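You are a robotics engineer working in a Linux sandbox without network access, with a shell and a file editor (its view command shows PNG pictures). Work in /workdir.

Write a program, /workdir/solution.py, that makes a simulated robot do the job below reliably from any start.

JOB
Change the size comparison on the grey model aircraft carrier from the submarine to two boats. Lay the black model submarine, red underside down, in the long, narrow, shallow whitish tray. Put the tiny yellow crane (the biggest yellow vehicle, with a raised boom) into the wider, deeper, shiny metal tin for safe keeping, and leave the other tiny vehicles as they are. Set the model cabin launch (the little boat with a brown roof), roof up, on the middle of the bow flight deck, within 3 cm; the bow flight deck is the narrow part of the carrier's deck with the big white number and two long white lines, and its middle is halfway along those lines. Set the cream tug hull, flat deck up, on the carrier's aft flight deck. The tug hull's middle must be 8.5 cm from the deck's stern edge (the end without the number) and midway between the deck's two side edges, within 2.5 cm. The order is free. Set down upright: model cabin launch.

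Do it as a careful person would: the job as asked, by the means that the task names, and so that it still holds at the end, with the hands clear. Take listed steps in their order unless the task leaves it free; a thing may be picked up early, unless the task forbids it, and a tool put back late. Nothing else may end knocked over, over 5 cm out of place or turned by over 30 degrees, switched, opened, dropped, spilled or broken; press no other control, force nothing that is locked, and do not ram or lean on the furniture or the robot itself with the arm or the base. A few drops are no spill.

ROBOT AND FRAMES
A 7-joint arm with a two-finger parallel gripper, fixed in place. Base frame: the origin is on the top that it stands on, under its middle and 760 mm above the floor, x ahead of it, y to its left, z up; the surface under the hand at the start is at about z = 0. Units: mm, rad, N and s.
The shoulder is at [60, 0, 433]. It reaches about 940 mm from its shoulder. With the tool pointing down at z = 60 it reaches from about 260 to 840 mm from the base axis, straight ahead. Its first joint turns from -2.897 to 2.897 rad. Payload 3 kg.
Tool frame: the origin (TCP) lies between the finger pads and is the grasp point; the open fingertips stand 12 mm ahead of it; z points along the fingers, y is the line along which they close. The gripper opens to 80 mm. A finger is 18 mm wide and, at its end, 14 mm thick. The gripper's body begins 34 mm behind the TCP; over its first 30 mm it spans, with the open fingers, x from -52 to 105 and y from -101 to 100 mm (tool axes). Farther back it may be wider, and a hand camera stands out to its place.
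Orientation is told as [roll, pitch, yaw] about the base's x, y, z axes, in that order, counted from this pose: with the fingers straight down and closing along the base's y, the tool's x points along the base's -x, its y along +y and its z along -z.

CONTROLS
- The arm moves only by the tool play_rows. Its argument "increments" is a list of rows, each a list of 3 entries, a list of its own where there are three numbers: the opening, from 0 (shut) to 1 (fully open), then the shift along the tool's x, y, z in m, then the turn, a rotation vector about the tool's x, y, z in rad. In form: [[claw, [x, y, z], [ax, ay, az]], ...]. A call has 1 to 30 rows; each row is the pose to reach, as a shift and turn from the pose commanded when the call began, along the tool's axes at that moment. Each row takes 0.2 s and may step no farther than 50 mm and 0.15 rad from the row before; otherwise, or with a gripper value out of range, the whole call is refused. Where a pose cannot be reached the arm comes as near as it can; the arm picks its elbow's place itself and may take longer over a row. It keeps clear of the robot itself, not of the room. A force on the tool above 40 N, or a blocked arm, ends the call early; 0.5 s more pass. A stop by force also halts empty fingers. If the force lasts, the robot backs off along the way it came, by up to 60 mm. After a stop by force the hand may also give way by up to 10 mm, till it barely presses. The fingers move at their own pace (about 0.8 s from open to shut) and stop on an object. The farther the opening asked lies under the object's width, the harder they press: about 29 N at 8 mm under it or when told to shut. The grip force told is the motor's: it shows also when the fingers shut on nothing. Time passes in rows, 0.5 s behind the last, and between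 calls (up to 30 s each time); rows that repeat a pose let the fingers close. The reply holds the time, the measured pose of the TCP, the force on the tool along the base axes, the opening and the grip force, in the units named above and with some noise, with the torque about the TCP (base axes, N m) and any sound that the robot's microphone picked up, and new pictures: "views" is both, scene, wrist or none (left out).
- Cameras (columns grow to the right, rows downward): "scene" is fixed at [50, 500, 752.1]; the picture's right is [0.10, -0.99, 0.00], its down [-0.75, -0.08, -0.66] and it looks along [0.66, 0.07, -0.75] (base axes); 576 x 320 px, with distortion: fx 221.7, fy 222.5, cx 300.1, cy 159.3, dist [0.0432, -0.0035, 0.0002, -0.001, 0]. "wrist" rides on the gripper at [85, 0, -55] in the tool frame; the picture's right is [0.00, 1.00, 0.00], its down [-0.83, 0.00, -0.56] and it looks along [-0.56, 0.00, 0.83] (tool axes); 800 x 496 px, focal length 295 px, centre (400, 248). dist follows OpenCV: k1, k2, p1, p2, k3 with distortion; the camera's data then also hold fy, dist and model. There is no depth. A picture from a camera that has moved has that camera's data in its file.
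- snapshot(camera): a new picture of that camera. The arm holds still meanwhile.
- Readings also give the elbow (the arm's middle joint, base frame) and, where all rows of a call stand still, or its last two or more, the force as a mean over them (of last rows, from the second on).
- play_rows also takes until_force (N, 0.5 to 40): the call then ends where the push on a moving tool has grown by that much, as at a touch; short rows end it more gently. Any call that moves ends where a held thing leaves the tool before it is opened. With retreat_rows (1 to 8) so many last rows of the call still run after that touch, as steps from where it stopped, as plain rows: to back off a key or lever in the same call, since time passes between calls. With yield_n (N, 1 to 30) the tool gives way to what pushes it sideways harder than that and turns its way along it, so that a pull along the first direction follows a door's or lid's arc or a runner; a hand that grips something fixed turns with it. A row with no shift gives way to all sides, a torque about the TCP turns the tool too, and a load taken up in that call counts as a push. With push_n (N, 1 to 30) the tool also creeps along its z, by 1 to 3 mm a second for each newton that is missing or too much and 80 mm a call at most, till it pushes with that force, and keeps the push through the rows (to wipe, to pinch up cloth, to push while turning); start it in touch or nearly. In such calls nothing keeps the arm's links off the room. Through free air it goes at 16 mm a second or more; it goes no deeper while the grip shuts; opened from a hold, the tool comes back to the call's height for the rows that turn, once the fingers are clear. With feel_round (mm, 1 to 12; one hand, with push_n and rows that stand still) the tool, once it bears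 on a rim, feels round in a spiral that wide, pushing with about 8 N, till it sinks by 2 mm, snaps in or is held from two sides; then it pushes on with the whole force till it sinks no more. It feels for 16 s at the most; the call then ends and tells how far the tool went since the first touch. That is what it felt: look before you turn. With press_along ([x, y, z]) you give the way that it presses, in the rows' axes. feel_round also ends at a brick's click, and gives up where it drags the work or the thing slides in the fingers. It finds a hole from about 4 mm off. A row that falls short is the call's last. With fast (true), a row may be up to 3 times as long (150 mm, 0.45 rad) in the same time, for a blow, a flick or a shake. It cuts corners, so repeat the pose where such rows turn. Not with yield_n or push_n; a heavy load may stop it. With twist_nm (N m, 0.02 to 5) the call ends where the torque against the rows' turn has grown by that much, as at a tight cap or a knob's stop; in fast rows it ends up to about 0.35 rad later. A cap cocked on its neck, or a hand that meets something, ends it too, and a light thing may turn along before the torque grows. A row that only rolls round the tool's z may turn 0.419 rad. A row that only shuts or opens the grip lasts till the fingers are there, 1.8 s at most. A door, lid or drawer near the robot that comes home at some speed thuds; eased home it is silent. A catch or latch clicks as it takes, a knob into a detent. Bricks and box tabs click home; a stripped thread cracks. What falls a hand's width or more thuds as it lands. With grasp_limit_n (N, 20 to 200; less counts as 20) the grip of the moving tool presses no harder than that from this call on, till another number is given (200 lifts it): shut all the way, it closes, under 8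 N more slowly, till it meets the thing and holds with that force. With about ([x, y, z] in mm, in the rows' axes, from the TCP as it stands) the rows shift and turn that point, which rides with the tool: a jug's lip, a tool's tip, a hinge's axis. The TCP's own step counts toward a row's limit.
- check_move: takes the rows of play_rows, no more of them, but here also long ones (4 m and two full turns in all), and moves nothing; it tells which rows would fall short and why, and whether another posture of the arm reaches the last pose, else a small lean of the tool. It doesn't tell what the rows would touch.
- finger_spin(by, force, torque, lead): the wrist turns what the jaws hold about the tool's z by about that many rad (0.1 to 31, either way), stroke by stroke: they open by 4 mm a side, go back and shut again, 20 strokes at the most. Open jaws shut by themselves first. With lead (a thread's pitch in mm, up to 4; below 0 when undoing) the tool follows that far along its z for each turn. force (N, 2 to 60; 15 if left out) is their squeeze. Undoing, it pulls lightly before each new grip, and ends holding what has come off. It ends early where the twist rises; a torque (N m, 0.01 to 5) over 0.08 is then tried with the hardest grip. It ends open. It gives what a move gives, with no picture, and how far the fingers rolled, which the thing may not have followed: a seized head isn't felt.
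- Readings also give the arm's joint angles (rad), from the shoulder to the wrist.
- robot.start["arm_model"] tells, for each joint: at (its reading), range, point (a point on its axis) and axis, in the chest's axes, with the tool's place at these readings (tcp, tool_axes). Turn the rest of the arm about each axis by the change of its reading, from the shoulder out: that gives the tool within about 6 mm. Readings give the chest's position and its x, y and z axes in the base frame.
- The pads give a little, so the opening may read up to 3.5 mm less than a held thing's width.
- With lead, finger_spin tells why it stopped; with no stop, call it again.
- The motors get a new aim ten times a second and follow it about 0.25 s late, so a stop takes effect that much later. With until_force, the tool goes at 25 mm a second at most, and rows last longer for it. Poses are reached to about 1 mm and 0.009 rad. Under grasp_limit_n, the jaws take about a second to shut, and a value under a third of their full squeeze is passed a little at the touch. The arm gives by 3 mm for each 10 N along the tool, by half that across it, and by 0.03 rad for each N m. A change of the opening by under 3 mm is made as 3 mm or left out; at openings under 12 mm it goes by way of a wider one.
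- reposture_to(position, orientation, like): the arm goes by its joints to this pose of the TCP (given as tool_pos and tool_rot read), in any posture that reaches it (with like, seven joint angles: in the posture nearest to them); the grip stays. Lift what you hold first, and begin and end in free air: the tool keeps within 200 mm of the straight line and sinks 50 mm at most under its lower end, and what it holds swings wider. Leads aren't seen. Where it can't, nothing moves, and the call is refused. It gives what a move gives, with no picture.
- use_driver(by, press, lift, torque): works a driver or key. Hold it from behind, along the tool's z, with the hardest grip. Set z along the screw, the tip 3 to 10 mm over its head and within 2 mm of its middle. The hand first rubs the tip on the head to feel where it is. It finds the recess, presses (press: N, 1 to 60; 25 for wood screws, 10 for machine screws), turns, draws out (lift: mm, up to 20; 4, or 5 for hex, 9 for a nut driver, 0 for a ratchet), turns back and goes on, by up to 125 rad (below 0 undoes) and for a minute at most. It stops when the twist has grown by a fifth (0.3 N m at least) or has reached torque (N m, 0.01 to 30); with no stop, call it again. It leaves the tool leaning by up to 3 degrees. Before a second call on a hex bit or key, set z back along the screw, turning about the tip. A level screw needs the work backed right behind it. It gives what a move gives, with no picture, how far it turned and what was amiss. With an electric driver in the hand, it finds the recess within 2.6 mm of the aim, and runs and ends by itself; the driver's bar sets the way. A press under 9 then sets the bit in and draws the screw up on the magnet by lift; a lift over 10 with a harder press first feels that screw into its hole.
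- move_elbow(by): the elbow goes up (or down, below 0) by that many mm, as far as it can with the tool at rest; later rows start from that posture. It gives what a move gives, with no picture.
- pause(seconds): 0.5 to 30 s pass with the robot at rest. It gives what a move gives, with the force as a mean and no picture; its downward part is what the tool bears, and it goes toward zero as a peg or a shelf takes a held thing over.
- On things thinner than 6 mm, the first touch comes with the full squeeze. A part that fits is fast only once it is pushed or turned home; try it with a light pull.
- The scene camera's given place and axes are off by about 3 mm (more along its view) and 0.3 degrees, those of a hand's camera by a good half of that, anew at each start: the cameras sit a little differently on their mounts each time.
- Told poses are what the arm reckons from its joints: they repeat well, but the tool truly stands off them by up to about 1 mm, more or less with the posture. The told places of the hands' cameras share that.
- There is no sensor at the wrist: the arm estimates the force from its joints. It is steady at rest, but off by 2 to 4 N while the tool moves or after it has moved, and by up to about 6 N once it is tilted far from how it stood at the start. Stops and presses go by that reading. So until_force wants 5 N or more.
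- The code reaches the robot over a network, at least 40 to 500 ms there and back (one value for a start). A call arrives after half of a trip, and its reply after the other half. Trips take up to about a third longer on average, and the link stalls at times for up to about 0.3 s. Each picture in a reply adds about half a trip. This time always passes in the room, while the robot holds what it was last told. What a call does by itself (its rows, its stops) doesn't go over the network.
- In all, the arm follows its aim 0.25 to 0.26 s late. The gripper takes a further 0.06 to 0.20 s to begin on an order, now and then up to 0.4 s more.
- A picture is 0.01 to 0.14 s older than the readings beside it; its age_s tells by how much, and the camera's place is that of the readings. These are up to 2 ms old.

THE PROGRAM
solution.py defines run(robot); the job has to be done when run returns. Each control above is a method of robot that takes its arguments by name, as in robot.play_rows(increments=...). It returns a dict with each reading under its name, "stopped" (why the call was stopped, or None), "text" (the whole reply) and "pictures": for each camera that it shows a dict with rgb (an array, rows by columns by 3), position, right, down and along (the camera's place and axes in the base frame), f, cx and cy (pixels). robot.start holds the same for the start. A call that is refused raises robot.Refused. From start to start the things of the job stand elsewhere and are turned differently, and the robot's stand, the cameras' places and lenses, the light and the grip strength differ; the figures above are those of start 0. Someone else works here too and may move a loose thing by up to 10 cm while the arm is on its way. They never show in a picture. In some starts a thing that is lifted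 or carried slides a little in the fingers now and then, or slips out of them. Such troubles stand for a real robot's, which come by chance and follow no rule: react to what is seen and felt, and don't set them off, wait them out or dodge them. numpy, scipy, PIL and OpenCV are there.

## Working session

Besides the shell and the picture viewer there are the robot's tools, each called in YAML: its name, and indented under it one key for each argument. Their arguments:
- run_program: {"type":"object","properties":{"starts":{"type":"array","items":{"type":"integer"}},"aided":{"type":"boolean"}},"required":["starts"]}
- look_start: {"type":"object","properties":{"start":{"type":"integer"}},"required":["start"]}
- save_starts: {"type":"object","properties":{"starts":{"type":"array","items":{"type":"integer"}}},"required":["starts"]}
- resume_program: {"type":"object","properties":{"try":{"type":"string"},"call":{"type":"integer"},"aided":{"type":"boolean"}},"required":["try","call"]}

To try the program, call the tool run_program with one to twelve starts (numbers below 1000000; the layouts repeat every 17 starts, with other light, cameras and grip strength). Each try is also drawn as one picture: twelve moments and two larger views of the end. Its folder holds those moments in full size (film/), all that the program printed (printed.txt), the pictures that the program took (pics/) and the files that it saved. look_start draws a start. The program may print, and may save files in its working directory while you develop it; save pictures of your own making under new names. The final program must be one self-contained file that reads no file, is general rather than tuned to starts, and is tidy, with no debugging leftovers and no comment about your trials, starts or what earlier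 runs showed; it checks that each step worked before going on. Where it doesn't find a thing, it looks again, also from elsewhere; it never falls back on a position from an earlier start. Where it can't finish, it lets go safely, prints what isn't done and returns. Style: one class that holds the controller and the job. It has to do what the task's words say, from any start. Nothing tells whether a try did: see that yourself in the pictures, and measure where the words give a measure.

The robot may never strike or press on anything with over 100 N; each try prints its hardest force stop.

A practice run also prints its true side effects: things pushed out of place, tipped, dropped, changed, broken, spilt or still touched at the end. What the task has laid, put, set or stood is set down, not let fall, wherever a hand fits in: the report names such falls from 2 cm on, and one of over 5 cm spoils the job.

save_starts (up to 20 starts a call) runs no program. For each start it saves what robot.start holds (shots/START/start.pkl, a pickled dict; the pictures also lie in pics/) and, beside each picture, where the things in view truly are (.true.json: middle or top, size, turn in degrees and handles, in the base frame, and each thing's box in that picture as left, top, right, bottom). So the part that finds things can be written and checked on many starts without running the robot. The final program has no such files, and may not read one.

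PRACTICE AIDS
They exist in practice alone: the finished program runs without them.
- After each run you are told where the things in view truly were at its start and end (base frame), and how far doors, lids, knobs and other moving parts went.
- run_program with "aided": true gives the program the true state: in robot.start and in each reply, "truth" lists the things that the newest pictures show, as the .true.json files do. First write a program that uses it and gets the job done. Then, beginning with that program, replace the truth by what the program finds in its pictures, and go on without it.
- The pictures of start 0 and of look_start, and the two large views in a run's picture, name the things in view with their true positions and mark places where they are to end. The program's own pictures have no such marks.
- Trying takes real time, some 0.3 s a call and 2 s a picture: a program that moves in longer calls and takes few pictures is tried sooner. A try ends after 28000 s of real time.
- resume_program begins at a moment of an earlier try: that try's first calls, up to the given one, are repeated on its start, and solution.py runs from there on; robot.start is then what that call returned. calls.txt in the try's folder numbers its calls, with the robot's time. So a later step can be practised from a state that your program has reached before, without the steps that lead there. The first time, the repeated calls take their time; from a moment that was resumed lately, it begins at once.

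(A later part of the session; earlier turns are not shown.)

```bash
cd /workdir; ls; ls dev; cat dev/aided.py
```

```text
dev
pics
runs
shots
solution.py
start0
aided.py
base.py
cal.py
data.py
eyes.py
kin.py
mc.py
ov1.py
ov2.py
ov3.py
plantest.py
plantest_mock.py
pt2.py
t1.py
t2.py
t3.py
t4.py
t5.py
t6.py
util.py
import itertools, pickle, time
import cv2
import numpy as np
from scipy.spatial.transform import Rotation

DOWN = np.diag([-1.0, 1.0, -1.0])
CAMERA_AT = np.array([85.0, 0.0, -55.0])
CAMERA_ALONG = np.array([-0.562, 0.0, 0.827])
HAND = [(-21, 21, -101, 101, -60, -34), (-32, 32, -104, 104, -100, -60), (-53, -20, -17, 17, -78, -41),
        (68, 107, -15, 15, -80, -40), (30, 85, -7, 7, -105, -60), (-50, 50, -50, 50, -250, -100)]
STAND = [(-240, 143, -135, 222, 100)]
CLUTTER_Z = 32.0
DECK_Z = 82.0
SOLIDS = {
    'carrier': [(-275, 305, -125, 100, -52), (-283, 287, -88, 66, 0), (-110, 62, 60, 90, 0), (-94, -49, -68, -37, 38), (-94, -54, -60, -38, 52), (-100, -37, -55, -49, 56), (-84, -50, -55, -49, 72), (-74, -61, -57, -47, 88), (-70, -64, -70, -34, 80),
                (116, 128, -82, -71, 35), (-196, -184, -54, -43, 17), (30, 83, -7, 19, 13)],
    'submarine': [(-75, 75, -9, 9, 18), (-64, -55, -12, 12, 22), (30, 49, -4, 4, 34)],
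    'crane': [(-9, 10, -4, 4, 21)],
    'launch': [(-27, 27, -10, 10, 12), (-17, 8, -8, 8, 22), (-3, 2, -2, 2, 31)],
    'tug': [(-50, 50, -18, 18, 20)],
    'tray': [(-90, 90, -28, 28, 14)],
    'tin': [(-65, 65, -45, 45, 28)],
}
# along, turn (deg), tip height, width, opening, cost
GRIPS = {'submarine': [(6.0, 0, 4.5, 17.5, 34.0, 0), (-16.0, 0, 4.5, 17.5, 34.0, 6), (18.0, 0, 4.5, 17.5, 34.0, 6), (-26.0, 0, 4.5, 17.5, 34.0, 16), (-36.0, 0, 4.5, 17.5, 34.0, 30)],
         'crane': [(-1.0, 0, 2.5, 6.0, 24.0, 0)] + [(0.0, t, 2.5, 17.0, 32.0, c) for t, c in ((-20, 6), (20, 6), (90, 10), (-40, 14), (40, 14), (75, 16), (105, 16), (60, 22), (120, 22))],
         'launch': [(-2.0, 0, 2.5, 20.0, 36.0, 0), (-2.0, 0, 2.5, 20.0, 29.0, 8), (-4.5, 90, 15.5, 24.0, 34.0, 50)],
         'tug': [(0.0, 0, 2.5, 36.0, 54.0, 0), (-14.0, 0, 2.5, 36.0, 54.0, 6), (12.0, 0, 2.5, 36.0, 54.0, 6)]}
BOW_GOAL, AFT_GOAL = (175.0, -16.0), (-190.0, -1.0)
NAMES = {'submarine': 'model submarine', 'crane': 'tiny crash crane', 'launch': 'model cabin launch', 'tug': 'tug hull', 'tray': 'weighing tray', 'tin': 'offcut tin'}

class Trouble(Exception):
    pass

def wrap(a): return (a + np.pi) % (2 * np.pi) - np.pi
def turn_z(a):
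    c, s = np.cos(a), np.sin(a)
    return np.array([[c, -s, 0], [s, c, 0], [0, 0, 1.0]])
def attitude(pose): return Rotation.from_euler('xyz', pose[3:]).as_matrix() @ DOWN
def placed(place, points): return np.asarray(points, float) @ turn_z(place[3]).T + place[:3]
def box_points(boxes, step=6.0):
    out = []
    for b in boxes:
        axes = [np.linspace(lo, hi, int(np.ceil((hi - lo) / step)) + 1) for lo, hi in zip(b[0::2], b[1::2])]
        g = np.stack(np.meshgrid(*axes, indexing='ij'), -1).reshape(-1, 3)
        out.append(g[((g == b[0::2]) | (g == b[1::2])).sum(1) >= 1])
    return np.vstack(out)

class Job:
    def __init__(self, robot):
        self.robot, self.state = robot, robot.start
        m = robot.start['arm_model']; chest = np.array(robot.start['chest position'])
        self.q0 = np.array(m['at']); self.q_range = np.array(m['range'])
        self.joint_points = np.array(m['point']) + chest; self.joint_axes = np.array(m['axis'])
        self.tool0 = np.array(m['tcp']) + chest, Rotation.from_matrix(np.array(m['tool_axes']).T).as_matrix()
        self.shoulder = self.joint_points[1]
        self.body = box_points(HAND)
        self.opening = 80.0
        self.places = {}; self.failed = set()
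        self.load = None
        self.truth = {}; self.log = []
        self.note(robot.start)

    def say(self, *a): print('%6.1f' % self.state['clock'], *a, file=open('say.txt', 'a'))
    def note(self, rep):
        for t in rep.get('truth') or []:
            if 'size' not in t: continue
            key = t['name'] + ('/top' if 'top' in t else '')
            old = self.truth.get(key)
            if old and self.load is None and 'sprue' not in key and 'tractor' not in key and np.abs(np.subtract(t.get('centre', t.get('top')), old.get('centre', old.get('top')))).max() > 3:
                self.say('   TRUTH moved', key, old.get('centre', old.get('top')), old['yaw'], '->', t.get('centre', t.get('top')), t['yaw'], t.get('tilt'), 'tcp', rep.get('tool_pos'))
            self.truth[key] = t
    def true_place(self, name):
        if name == 'carrier':
            t = self.truth['aft flight deck/top']; yaw = np.radians(t['yaw'] + 180)
            return np.r_[placed(np.r_[t['top'], yaw], [189, 2, 0]), yaw]
        if name == 'tray':
            t = self.truth['weighing tray/top']; return np.r_[t['top'][:2], 0, np.radians(t['yaw'])]
        t = self.truth[NAMES[name]]
        yaw = np.radians(t['yaw'] + {'submarine': 180, 'tug': 180, 'crane': 180 + 27}.get(name, 0))
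        return np.r_[t['centre'][:2], t['foot_top_z'][0], yaw]
    def picture(self, tag):
        rep = self.robot.snapshot(camera='wrist'); self.note(rep)
        pic = rep['pictures']['wrist']
        self.log.append({'tag': tag, 'pic': {k: v for k, v in pic.items() if k != 'rgb'}, 'state': {k: v for k, v in self.state.items() if k not in ('pictures', 'truth')}, 'truth': dict(self.truth), 'held': self.load and self.load[0]})
        pickle.dump(self.log, open('log.pkl', 'wb'))
        return pic

    # ---- arm
    def azimuth(self, p): return np.arctan2(p[1] - self.shoulder[1], p[0] - self.shoulder[0])
    def pose(self, p, roll, pitch, heading):
        mid = self.azimuth(p) + np.pi / 4
        return np.r_[p[:3], roll, pitch, mid + wrap(heading - mid)]
    def here(self): return self.pose(self.state['tool_pos'], *self.state['tool_rot'])
    def forward(self, q):
        R, t, pts, axs = np.eye(3), np.zeros(3), [], []
        for pt, ax, S in zip(self.joint_points, self.joint_axes, Rotation.from_rotvec(self.joint_axes * (q - self.q0)[:, None]).as_matrix()):
            pts.append(R @ pt + t); axs.append(R @ ax)
            t, R = t + R @ (pt - S @ pt), R @ S
        return R @ self.tool0[0] + t, R @ self.tool0[1], np.array(pts), np.array(axs)
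    def posture(self, pose, swivel=0.0):
        az, R = self.azimuth(pose), attitude(pose)
        q = np.array([az - 0.6 * swivel, 0.6, swivel, 1.8, 0, 0.7, az - pose[5]]); free = [0, 1, 3, 4, 5, 6]
        for _ in range(25):
            p, Rq, pts, axs = self.forward(q)
            e = np.r_[pose[:3] - p, 300 * Rotation.from_matrix(R @ Rq.T).as_rotvec()]
            if np.linalg.norm(e) < 1: return q
            J = np.vstack([np.cross(axs, p - pts).T, 300 * axs.T])[:, free]
            dq = np.linalg.solve(J.T @ J + 60 * np.eye(6), J.T @ e)
            q[free] += dq * min(1, 0.4 / np.abs(dq).max())
    def strain(self, pose):
        best = np.inf
        for swivel in (0.0, 0.7, -0.7):
            if best < 8: break
            q = self.posture(pose, swivel)
            if q is None:
                if np.linalg.norm(pose[:2] - self.shoulder[:2]) > 600: break
                continue
            room = np.minimum(q - self.q_range[:, 0], self.q_range[:, 1] - q)
            room[3] = min(room[3] + 0.15, q[3] - 0.72); room[4] = 1.5 - abs(q[4])
            if room.min() > 0: best = min(best, 150 * np.sum(np.maximum(0.3 - room, 0) ** 1.5) + 6 * abs(swivel))
        return best
    def rows(self, poses):
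        a = self.here(); R = attitude(a)
        rows, last = [], np.zeros(3)
        for p in poses:
            w = Rotation.from_matrix(R.T @ attitude(p)).as_rotvec()
            other = w * (1 - 2 * np.pi / max(np.linalg.norm(w), 1e-6))
            last = other if np.linalg.norm(other - last) < np.linalg.norm(w - last) - 1 else w
            rows.append([self.opening / 80, (R.T @ (p[:3] - a[:3]) / 1000).tolist(), last.tolist()])
        return rows
    def reachable(self, poses):
        keep = np.unique(np.linspace(0, len(poses) - 1, 30).round().astype(int))
        rep = self.robot.check_move(increments=self.rows([poses[i] for i in keep]))
        self.say('check', rep['text'][:30], rep['text'][-130:] if 'short' in rep['text'] else '')
        return 'would fall short' not in rep or 'row' not in str(rep['would fall short'])
    def play(self, poses, **kw):
        for i in range(0, len(poses), 26):
            self.state = self.robot.play_rows(increments=self.rows(poses[i:i + 26]), **kw); self.note(self.state)
            if self.state['stopped']:
                self.say('STOPPED', self.state['stopped'], self.state['tool_pos'], self.state['ft_force'], self.state['gripper_width'], self.state['text'].split('\n')[-1], self.state.get('sound'))
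                return self.state['stopped']
            want = poses[i:i + 26][-1]
            if np.linalg.norm(self.here()[:3] - want[:3]) > 8 or np.abs(wrap(self.here()[3:] - want[3:])).max() > 0.06:
                self.say('SHORT', want.round(2), self.state['text'].replace('\n', '; ')[:600])
                return 'short'
    def paced(self, corners, step):
        corners = np.array(corners)
        d = np.diff(corners, axis=0)
        s = np.r_[0, np.cumsum(np.maximum(np.linalg.norm(d[:, :3], axis=1) / step, np.linalg.norm(d[:, 3:], axis=1) / 0.105) + 1e-9)]
        n = int(np.ceil(s[-1])) + 1
        at = np.r_[0.5, np.arange(1, n) + 0.5 * 0, ] if False else np.interp(np.arange(1, n + 1), [0, 1, n - 1, n] if n > 2 else [0, n], [0, 0.5, n - 1.5, n - 1] if n > 2 else [0, n - 1]) * s[-1] / (n - 1)
        return list(np.stack([np.interp(at, s, c) for c in corners.T], 1))
    def grip(self, opening, **kw):
        self.opening = opening
        self.state = self.robot.play_rows(increments=[[opening / 80, [0, 0, 0], [0, 0, 0]]] * 2, **kw); self.note(self.state)

    # ---- room
    def relief(self, margin, skip=(), ground=0.0):
        m = np.full((1100, 800), ground, np.float32)
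        solids = [(np.zeros(4), b) for b in STAND] + [(p, b) for n, p in self.places.items() if n not in skip for b in SOLIDS[n]]
        for p, (x0, x1, y0, y1, top) in sorted(solids, key=lambda s: s[0][2] + s[1][4]):
            x0, y0, x1, y1 = x0 - margin, y0 - margin, x1 + margin, y1 + margin
            c = placed(p, [[x0, y0, 0], [x1, y0, 0], [x1, y1, 0], [x0, y1, 0]])
            cv2.fillConvexPoly(m, np.round((c[:, :2] + [400, 1100]) * 8).astype(np.int32), float(max(p[2] + top, ground)), shift=4)
        return m
    def lowest(self, relief, pose, points):
        w = points @ attitude(pose).T
        ij = np.clip(np.round((w[:, :2] + pose[:2] + [400, 1100]) / 2).astype(int), 0, [799, 1099])
        return float(np.max(relief[ij[:, 1], ij[:, 0]] - w[:, 2]))
    def fingers(self, opening):
        h = opening / 2
        one = box_points([(-9, 9, h, h + 14, -8, 12), (-10, 10, h + 4, h + 20, -20, -8), (-11, 11, h + 4, h + 27, -34, -20)], 3.0)
        return np.vstack([one, one * [1, -1, 1]])
    def sweep(self, corners):
        polar = np.array([np.r_[self.azimuth(p), np.linalg.norm(p[:2] - self.shoulder[:2]), p[2:]] for p in corners])
        d = np.diff(np.array(corners), axis=0)
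        s = np.r_[0, np.cumsum(np.maximum(np.linalg.norm(d[:, :2], axis=1) / 10, np.linalg.norm(d[:, 3:], axis=1) / 0.06) + 1e-6)]
        at = np.linspace(0, s[-1], int(s[-1]) + 2)
        path = np.stack([np.interp(at, s, c) for c in polar.T], 1)
        path[:, :2] = self.shoulder[:2] + path[:, 1:2] * np.c_[np.cos(path[:, 0]), np.sin(path[:, 0])]
        return path
    def drawn_in(self, p, lean):
        r = p[:2] - self.shoulder[:2]; n = np.linalg.norm(r)
        return np.r_[self.shoulder[:2] + r * np.clip(n, 470, 600) / n, p[2], p[3:5] * lean, p[5]]
    def route(self, a, b, load=None):
        relief = self.relief(12, [load[0]] if load else [], CLUTTER_Z)
        pts = np.vstack([self.body, self.fingers(max(self.opening, 36))] + ([load[1]] if load else []))
        best = None
        for extra, corners in ((0, [a, b]), (4, [a, self.drawn_in(a, 1), self.drawn_in(b, 1), b]), (10, [a, self.drawn_in(a, 0), self.drawn_in(b, 0), b])):
            path = self.sweep(corners); n = len(path)
            z = np.maximum(path[:, 2], [self.lowest(relief, p, pts) + (12 if load else 25) for p in path])
            i = 0
            while i < n - 1:
                j = i + 1 + np.argmax((z[i + 1:] - z[i]) / np.arange(1, n - i))
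                z[i:j + 1] = np.linspace(z[i], z[j], j - i + 1); i = j
            path[:, 2] = z
            cost = extra + max([min(self.strain(p), 100) for p in path[3:-2:4]] + [0])
            if best is None or cost < best[0]: best = cost, path
            if cost < 10: break
        self.route_cost = best[0]
        return [a] + list(best[1]) + [b]
    def travel(self, b):
        why = self.play(self.paced(self.route(self.here(), b, self.load), 30 if self.load else 42))
        if why: raise Trouble(why)
        q = self.state['joint angles']
        if abs(q[4]) > 1.6 or abs(q[2]) > 1.3: self.say('ODD POSTURE', q)
    def shift(self, b, step=15, **kw):
        return self.play(self.paced([self.here(), b], step), **kw)
    def view_pose(self, target, distance, heading, pitch):
        R = attitude([0, 0, 0, 0, pitch, heading])
        return self.pose(np.array(target) - R @ (CAMERA_AT + distance * CAMERA_ALONG), 0, pitch, heading)
    def look_at(self, target, distance, tag):
        now = self.here()
        opts = [self.view_pose(target, distance, self.azimuth(target) + h, p) for h in np.radians([-45, 0, 45, 90, 135, 180]) for p in (0.6, 0.4, 0.2, 0, -0.2)]
        self.travel(min(opts, key=lambda p: self.strain(p) + 40 * (0.6 - p[4]) + 4 * abs(p[5] - now[5])))
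        return self.picture(tag)

    # ---- plans
    def grasp_pose(self, place, grip, flip, pitch):
        along, turn, tip = grip[:3]
        g = self.pose(placed(place, [along, 0, 0]), 0, np.radians(pitch), place[3] + np.radians(turn) + flip)
        g[2] += tip + 12 * np.cos(g[4]) + 9 * abs(np.sin(g[4])) - (1.0 if pitch else 0)
        return g
    def crowding(self, pose, opening, skip):
        if self.lowest(self.reliefs[1], pose, self.fingers(opening)) > pose[2] + 1.5: return np.inf
        room = pose[2] - self.lowest(self.reliefs[0], pose, self.body)
        if room < 4: return np.inf
        low = pose[2] + (self.body @ attitude(pose).T)[:, 2].min()
        return max(15 - room, 0) + max(CLUTTER_Z - low, 0) * 0.7
    def goals(self, name, dest):
        if dest == 'bench':
            relief = self.relief(75, [name]); p = self.places[name]
            spots = [p[:2] + [dx, dy] for dx in range(-200, 201, 40) for dy in range(-200, 201, 40)]
            spots = [s for s in spots if relief[int((s[1] + 1100) / 2), int((s[0] + 400) / 2)] == 0 and 380 < np.linalg.norm(s - self.shoulder[:2]) < 620]
            spots.sort(key=lambda s: np.linalg.norm(s - p[:2]))
            return [(np.r_[s, 0, self.azimuth(s) + f], 0.02 * np.linalg.norm(s - p[:2])) for s in spots[:3] for f in (0, np.pi)]
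        if name == 'submarine':
            t = self.places['tray']
            return [(np.r_[t[:2], 4.0, t[3] + f], 0) for f in (0, np.pi)]
        if name == 'crane':
            t = self.places['tin']
            return [(np.r_[t[:2], 4.0, t[3] + f], 2 * abs(np.sin(f))) for f in np.arange(8) * np.pi / 4]
        c = self.places['carrier']
        if name == 'tug':
            return [(np.r_[placed(c, AFT_GOAL + (0,)), c[3] + f], 0) for f in (0, np.pi)]
        return [(np.r_[placed(c, [BOW_GOAL[0] - back, BOW_GOAL[1], 0]), c[3] + f + np.radians(off)], back * 1.2 + abs(off) * 0.15)
                for f in (0, np.pi) for off in (0, -20, 20, -40, 40, -60, 60) for back in (0, 8)]
    def moved_with(self, pose, place, goal):
        d = goal[3] - place[3]
        return self.pose(goal[:3] + turn_z(d) @ (pose[:3] - place[:3]), pose[3], pose[4], pose[5] + d)
    def load_points(self, name, place, pose):
        pts = box_points([b[:4] + (0, b[4]) for b in SOLIDS[name]])
        return name, (placed(place, pts) - pose[:3]) @ attitude(pose)
    def plan(self, name, dest):
        t0 = time.process_time()
        place = self.places[name]
        self.reliefs = np.maximum(self.relief(4, [name]), self.relief(0)), self.relief(1, [name] + ([dest] if dest != 'carrier' else []))
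        goals = self.goals(name, dest); opts = []
        cands = sorted(((grip[5] + 0.35 * abs(pitch), grip, flip, pitch) for grip in GRIPS[name] for flip in (0, np.pi) for pitch in (0, 10, -10, 18, -18, 25, -25, 30, 35, 40, 45, 50)))
        for cost, grip, flip, pitch in cands:
            bound = sorted(o[0] for o in opts)[7] if len(opts) > 7 else np.inf
            if cost > bound: break
            if (name, grip, flip) in self.failed: continue
            g = self.grasp_pose(place, grip, flip, pitch)
            cost += self.crowding(g, grip[4], ())
            if cost < bound: cost += self.strain(g)
            if cost < bound: cost += 0.3 * self.strain(g + [0, 0, 80, 0, 0, 0])
            mine = []
            for goal, extra in goals:
                if cost + extra >= bound: continue
                s = self.moved_with(g, place, goal)
                total = cost + extra + self.crowding(s, grip[3] + 8, ())
                if total < bound: total += self.strain(s)
                if total < bound: mine.append((total + 1.0 * abs(s[5] - g[5]), g, s, goal, (grip, flip, pitch)))
            opts += sorted(mine, key=lambda o: o[0])[:2]
        opts.sort(key=lambda o: o[0])
        self.say('plan', name, dest, len(opts), 'cpu %.1f' % (time.process_time() - t0))
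        for cost, g, s, goal, how in opts[:8]:
            up = np.array([0, 0, 80.0, 0, 0, 0])
            legs = [self.route(self.here(), g + up), self.route(g, s, self.load_points(name, place, g))]
            path = self.paced(legs[0], 60)[::4] + [g + up, g] + self.paced(legs[1], 60)[::3] + [s]
            self.say('  option', round(cost, 1), round(self.route_cost), how, g.round(2), s.round(2))
            if self.reachable(path): return g, goal, how
        raise Trouble('no plan')

    def inhand(self, tag):
        name = self.load[0]; t = self.truth[NAMES[name]]; h = self.here()
        self.say('   inhand', tag, ((np.array(t['centre']) - h[:3]) @ attitude(h)).round(1), 'dyaw', round(np.degrees(wrap(np.radians(t['yaw']) - h[5])), 1), 'tilt', t['tilt'], 'w', self.state['gripper_width'], 'F', self.state['grip_force'], self.state['ft_force'])

    def transfer(self, name, dest):
        up = np.array([0, 0, 1.0, 0, 0, 0])
        if dest != 'carrier':
            self.look_at(self.places[dest][:3], 240, 'look_' + dest); self.places[dest] = self.true_place(dest)
        self.places[name] = self.true_place(name)
        for _ in range(3):
            try: g, goal, (grip, flip, pitch) = self.plan(name, dest)
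            except Trouble:
                dest = 'bench'; g, goal, (grip, flip, pitch) = self.plan(name, dest)
            self.opening = grip[4]
            self.travel(g + 80 * up)
            self.picture('hover_' + name); p = self.true_place(name)
            far = np.linalg.norm(p[:3] - self.places[name][:3]) > 8; self.places[name] = p
            if far: continue
            g = self.grasp_pose(p, grip, flip, pitch)
            self.shift(g + 32 * up)
            self.picture('near_' + name); p = self.true_place(name)
            far = np.linalg.norm(p[:3] - self.places[name][:3]) > 8; self.places[name] = p
            if not far: break
        if self.shift(g, 6, until_force=7):
            self.failed.add((name, grip, flip)); self.picture('touch_' + name); self.shift(self.here() + 60 * up); raise Trouble('touch')
        self.shift(g, 6)
        self.grip(0.0, grasp_limit_n=24)
        if self.state['gripper_width'] < 2: raise Trouble('missed')
        g = self.here(); self.load = self.load_points(name, p, g); self.inhand('closed')
        self.picture('closed_' + name)
        try:
            why = self.shift(g + 35 * up, 10)
            self.picture('lifted_' + name); self.inhand('lifted')
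            if why: raise Trouble(why)
            s = self.moved_with(g, p, goal)
            for _ in range(3):
                self.travel(s + 50 * up)
                self.picture('over_' + name); self.inhand('over')
                if dest == 'bench': break
                old = self.places[dest]; self.places[dest] = self.true_place(dest)
                if np.linalg.norm(old[:3] - self.places[dest][:3]) < 3: break
                goal = min(self.goals(name, dest), key=lambda o: abs(wrap(o[0][3] - goal[3])) + 0.01 * o[1])[0]; s = self.moved_with(g, p, goal)
            why = self.shift(s + 20 * up, 10)
            self.picture('low_' + name); self.inhand('low')
            if why: raise Trouble(why)
            why = self.shift(s + 0.3 * up, 2.5, until_force=6)
            self.say('set err', (self.here() - s).round(3)); self.inhand('set')
        except Trouble:
            self.picture('lost_' + name); self.inhand('lost'); self.load = None
            self.shift(self.here() + 80 * up); self.opening = 80; self.picture('lost2_' + name)
            self.say('lost', self.truth[NAMES[name]])
            raise
        w = self.state['gripper_width']
        if name == 'submarine':
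            self.grip(w + 2.2); self.inhand('eased'); self.shift(self.here() + 8 * up, 4); self.inhand('out')
        self.grip(w + 12); self.inhand('open')
        self.load = None
        self.shift(self.here() + 85 * up, 12)
        self.picture('after_' + name); self.places[name] = self.true_place(name)
        self.say('result', name, self.truth[NAMES[name]], 'goal', goal.round(1))
        if dest == 'bench': raise Trouble('staged')

    def run(self):
        az = self.azimuth(self.here())
        order = np.radians([-28, 12, 52])
        for a in (order if az < 0.2 else order[::-1]):
            t = self.shoulder * [1, 1, 0] + 580 * np.array([np.cos(a), np.sin(a), 0])
            self.travel(self.view_pose(t, 460, a, 0.52)); self.picture('survey')
        self.places = {n: self.true_place(n) for n in SOLIDS}
        self.look_at(placed(self.places['carrier'], [-40, 0, 0]), 280, 'look_carrier')
        for name, dest in (('submarine', 'tray'), ('crane', 'tin'), ('launch', 'carrier'), ('tug', 'carrier')):
            for _ in range(3):
                try:
                    self.transfer(name, dest); break
                except Trouble as e:
                    self.say('TROUBLE', name, e)
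                    if self.truth[NAMES[name]]['tilt'] > 50 and name != 'crane': break
                    self.places[name] = self.true_place(name)
        self.opening = 80
        self.look_at(placed(self.places['carrier'], [0, 0, 0]), 300, 'end_carrier')
        self.look_at((self.places['tin'] + self.places['tray'])[:3] / 2, 330, 'end_table')

def run(robot):
    np.set_printoptions(suppress=True, linewidth=200)
    try: Job(robot).run()
    except Trouble as e: print('GAVE UP', e)
```

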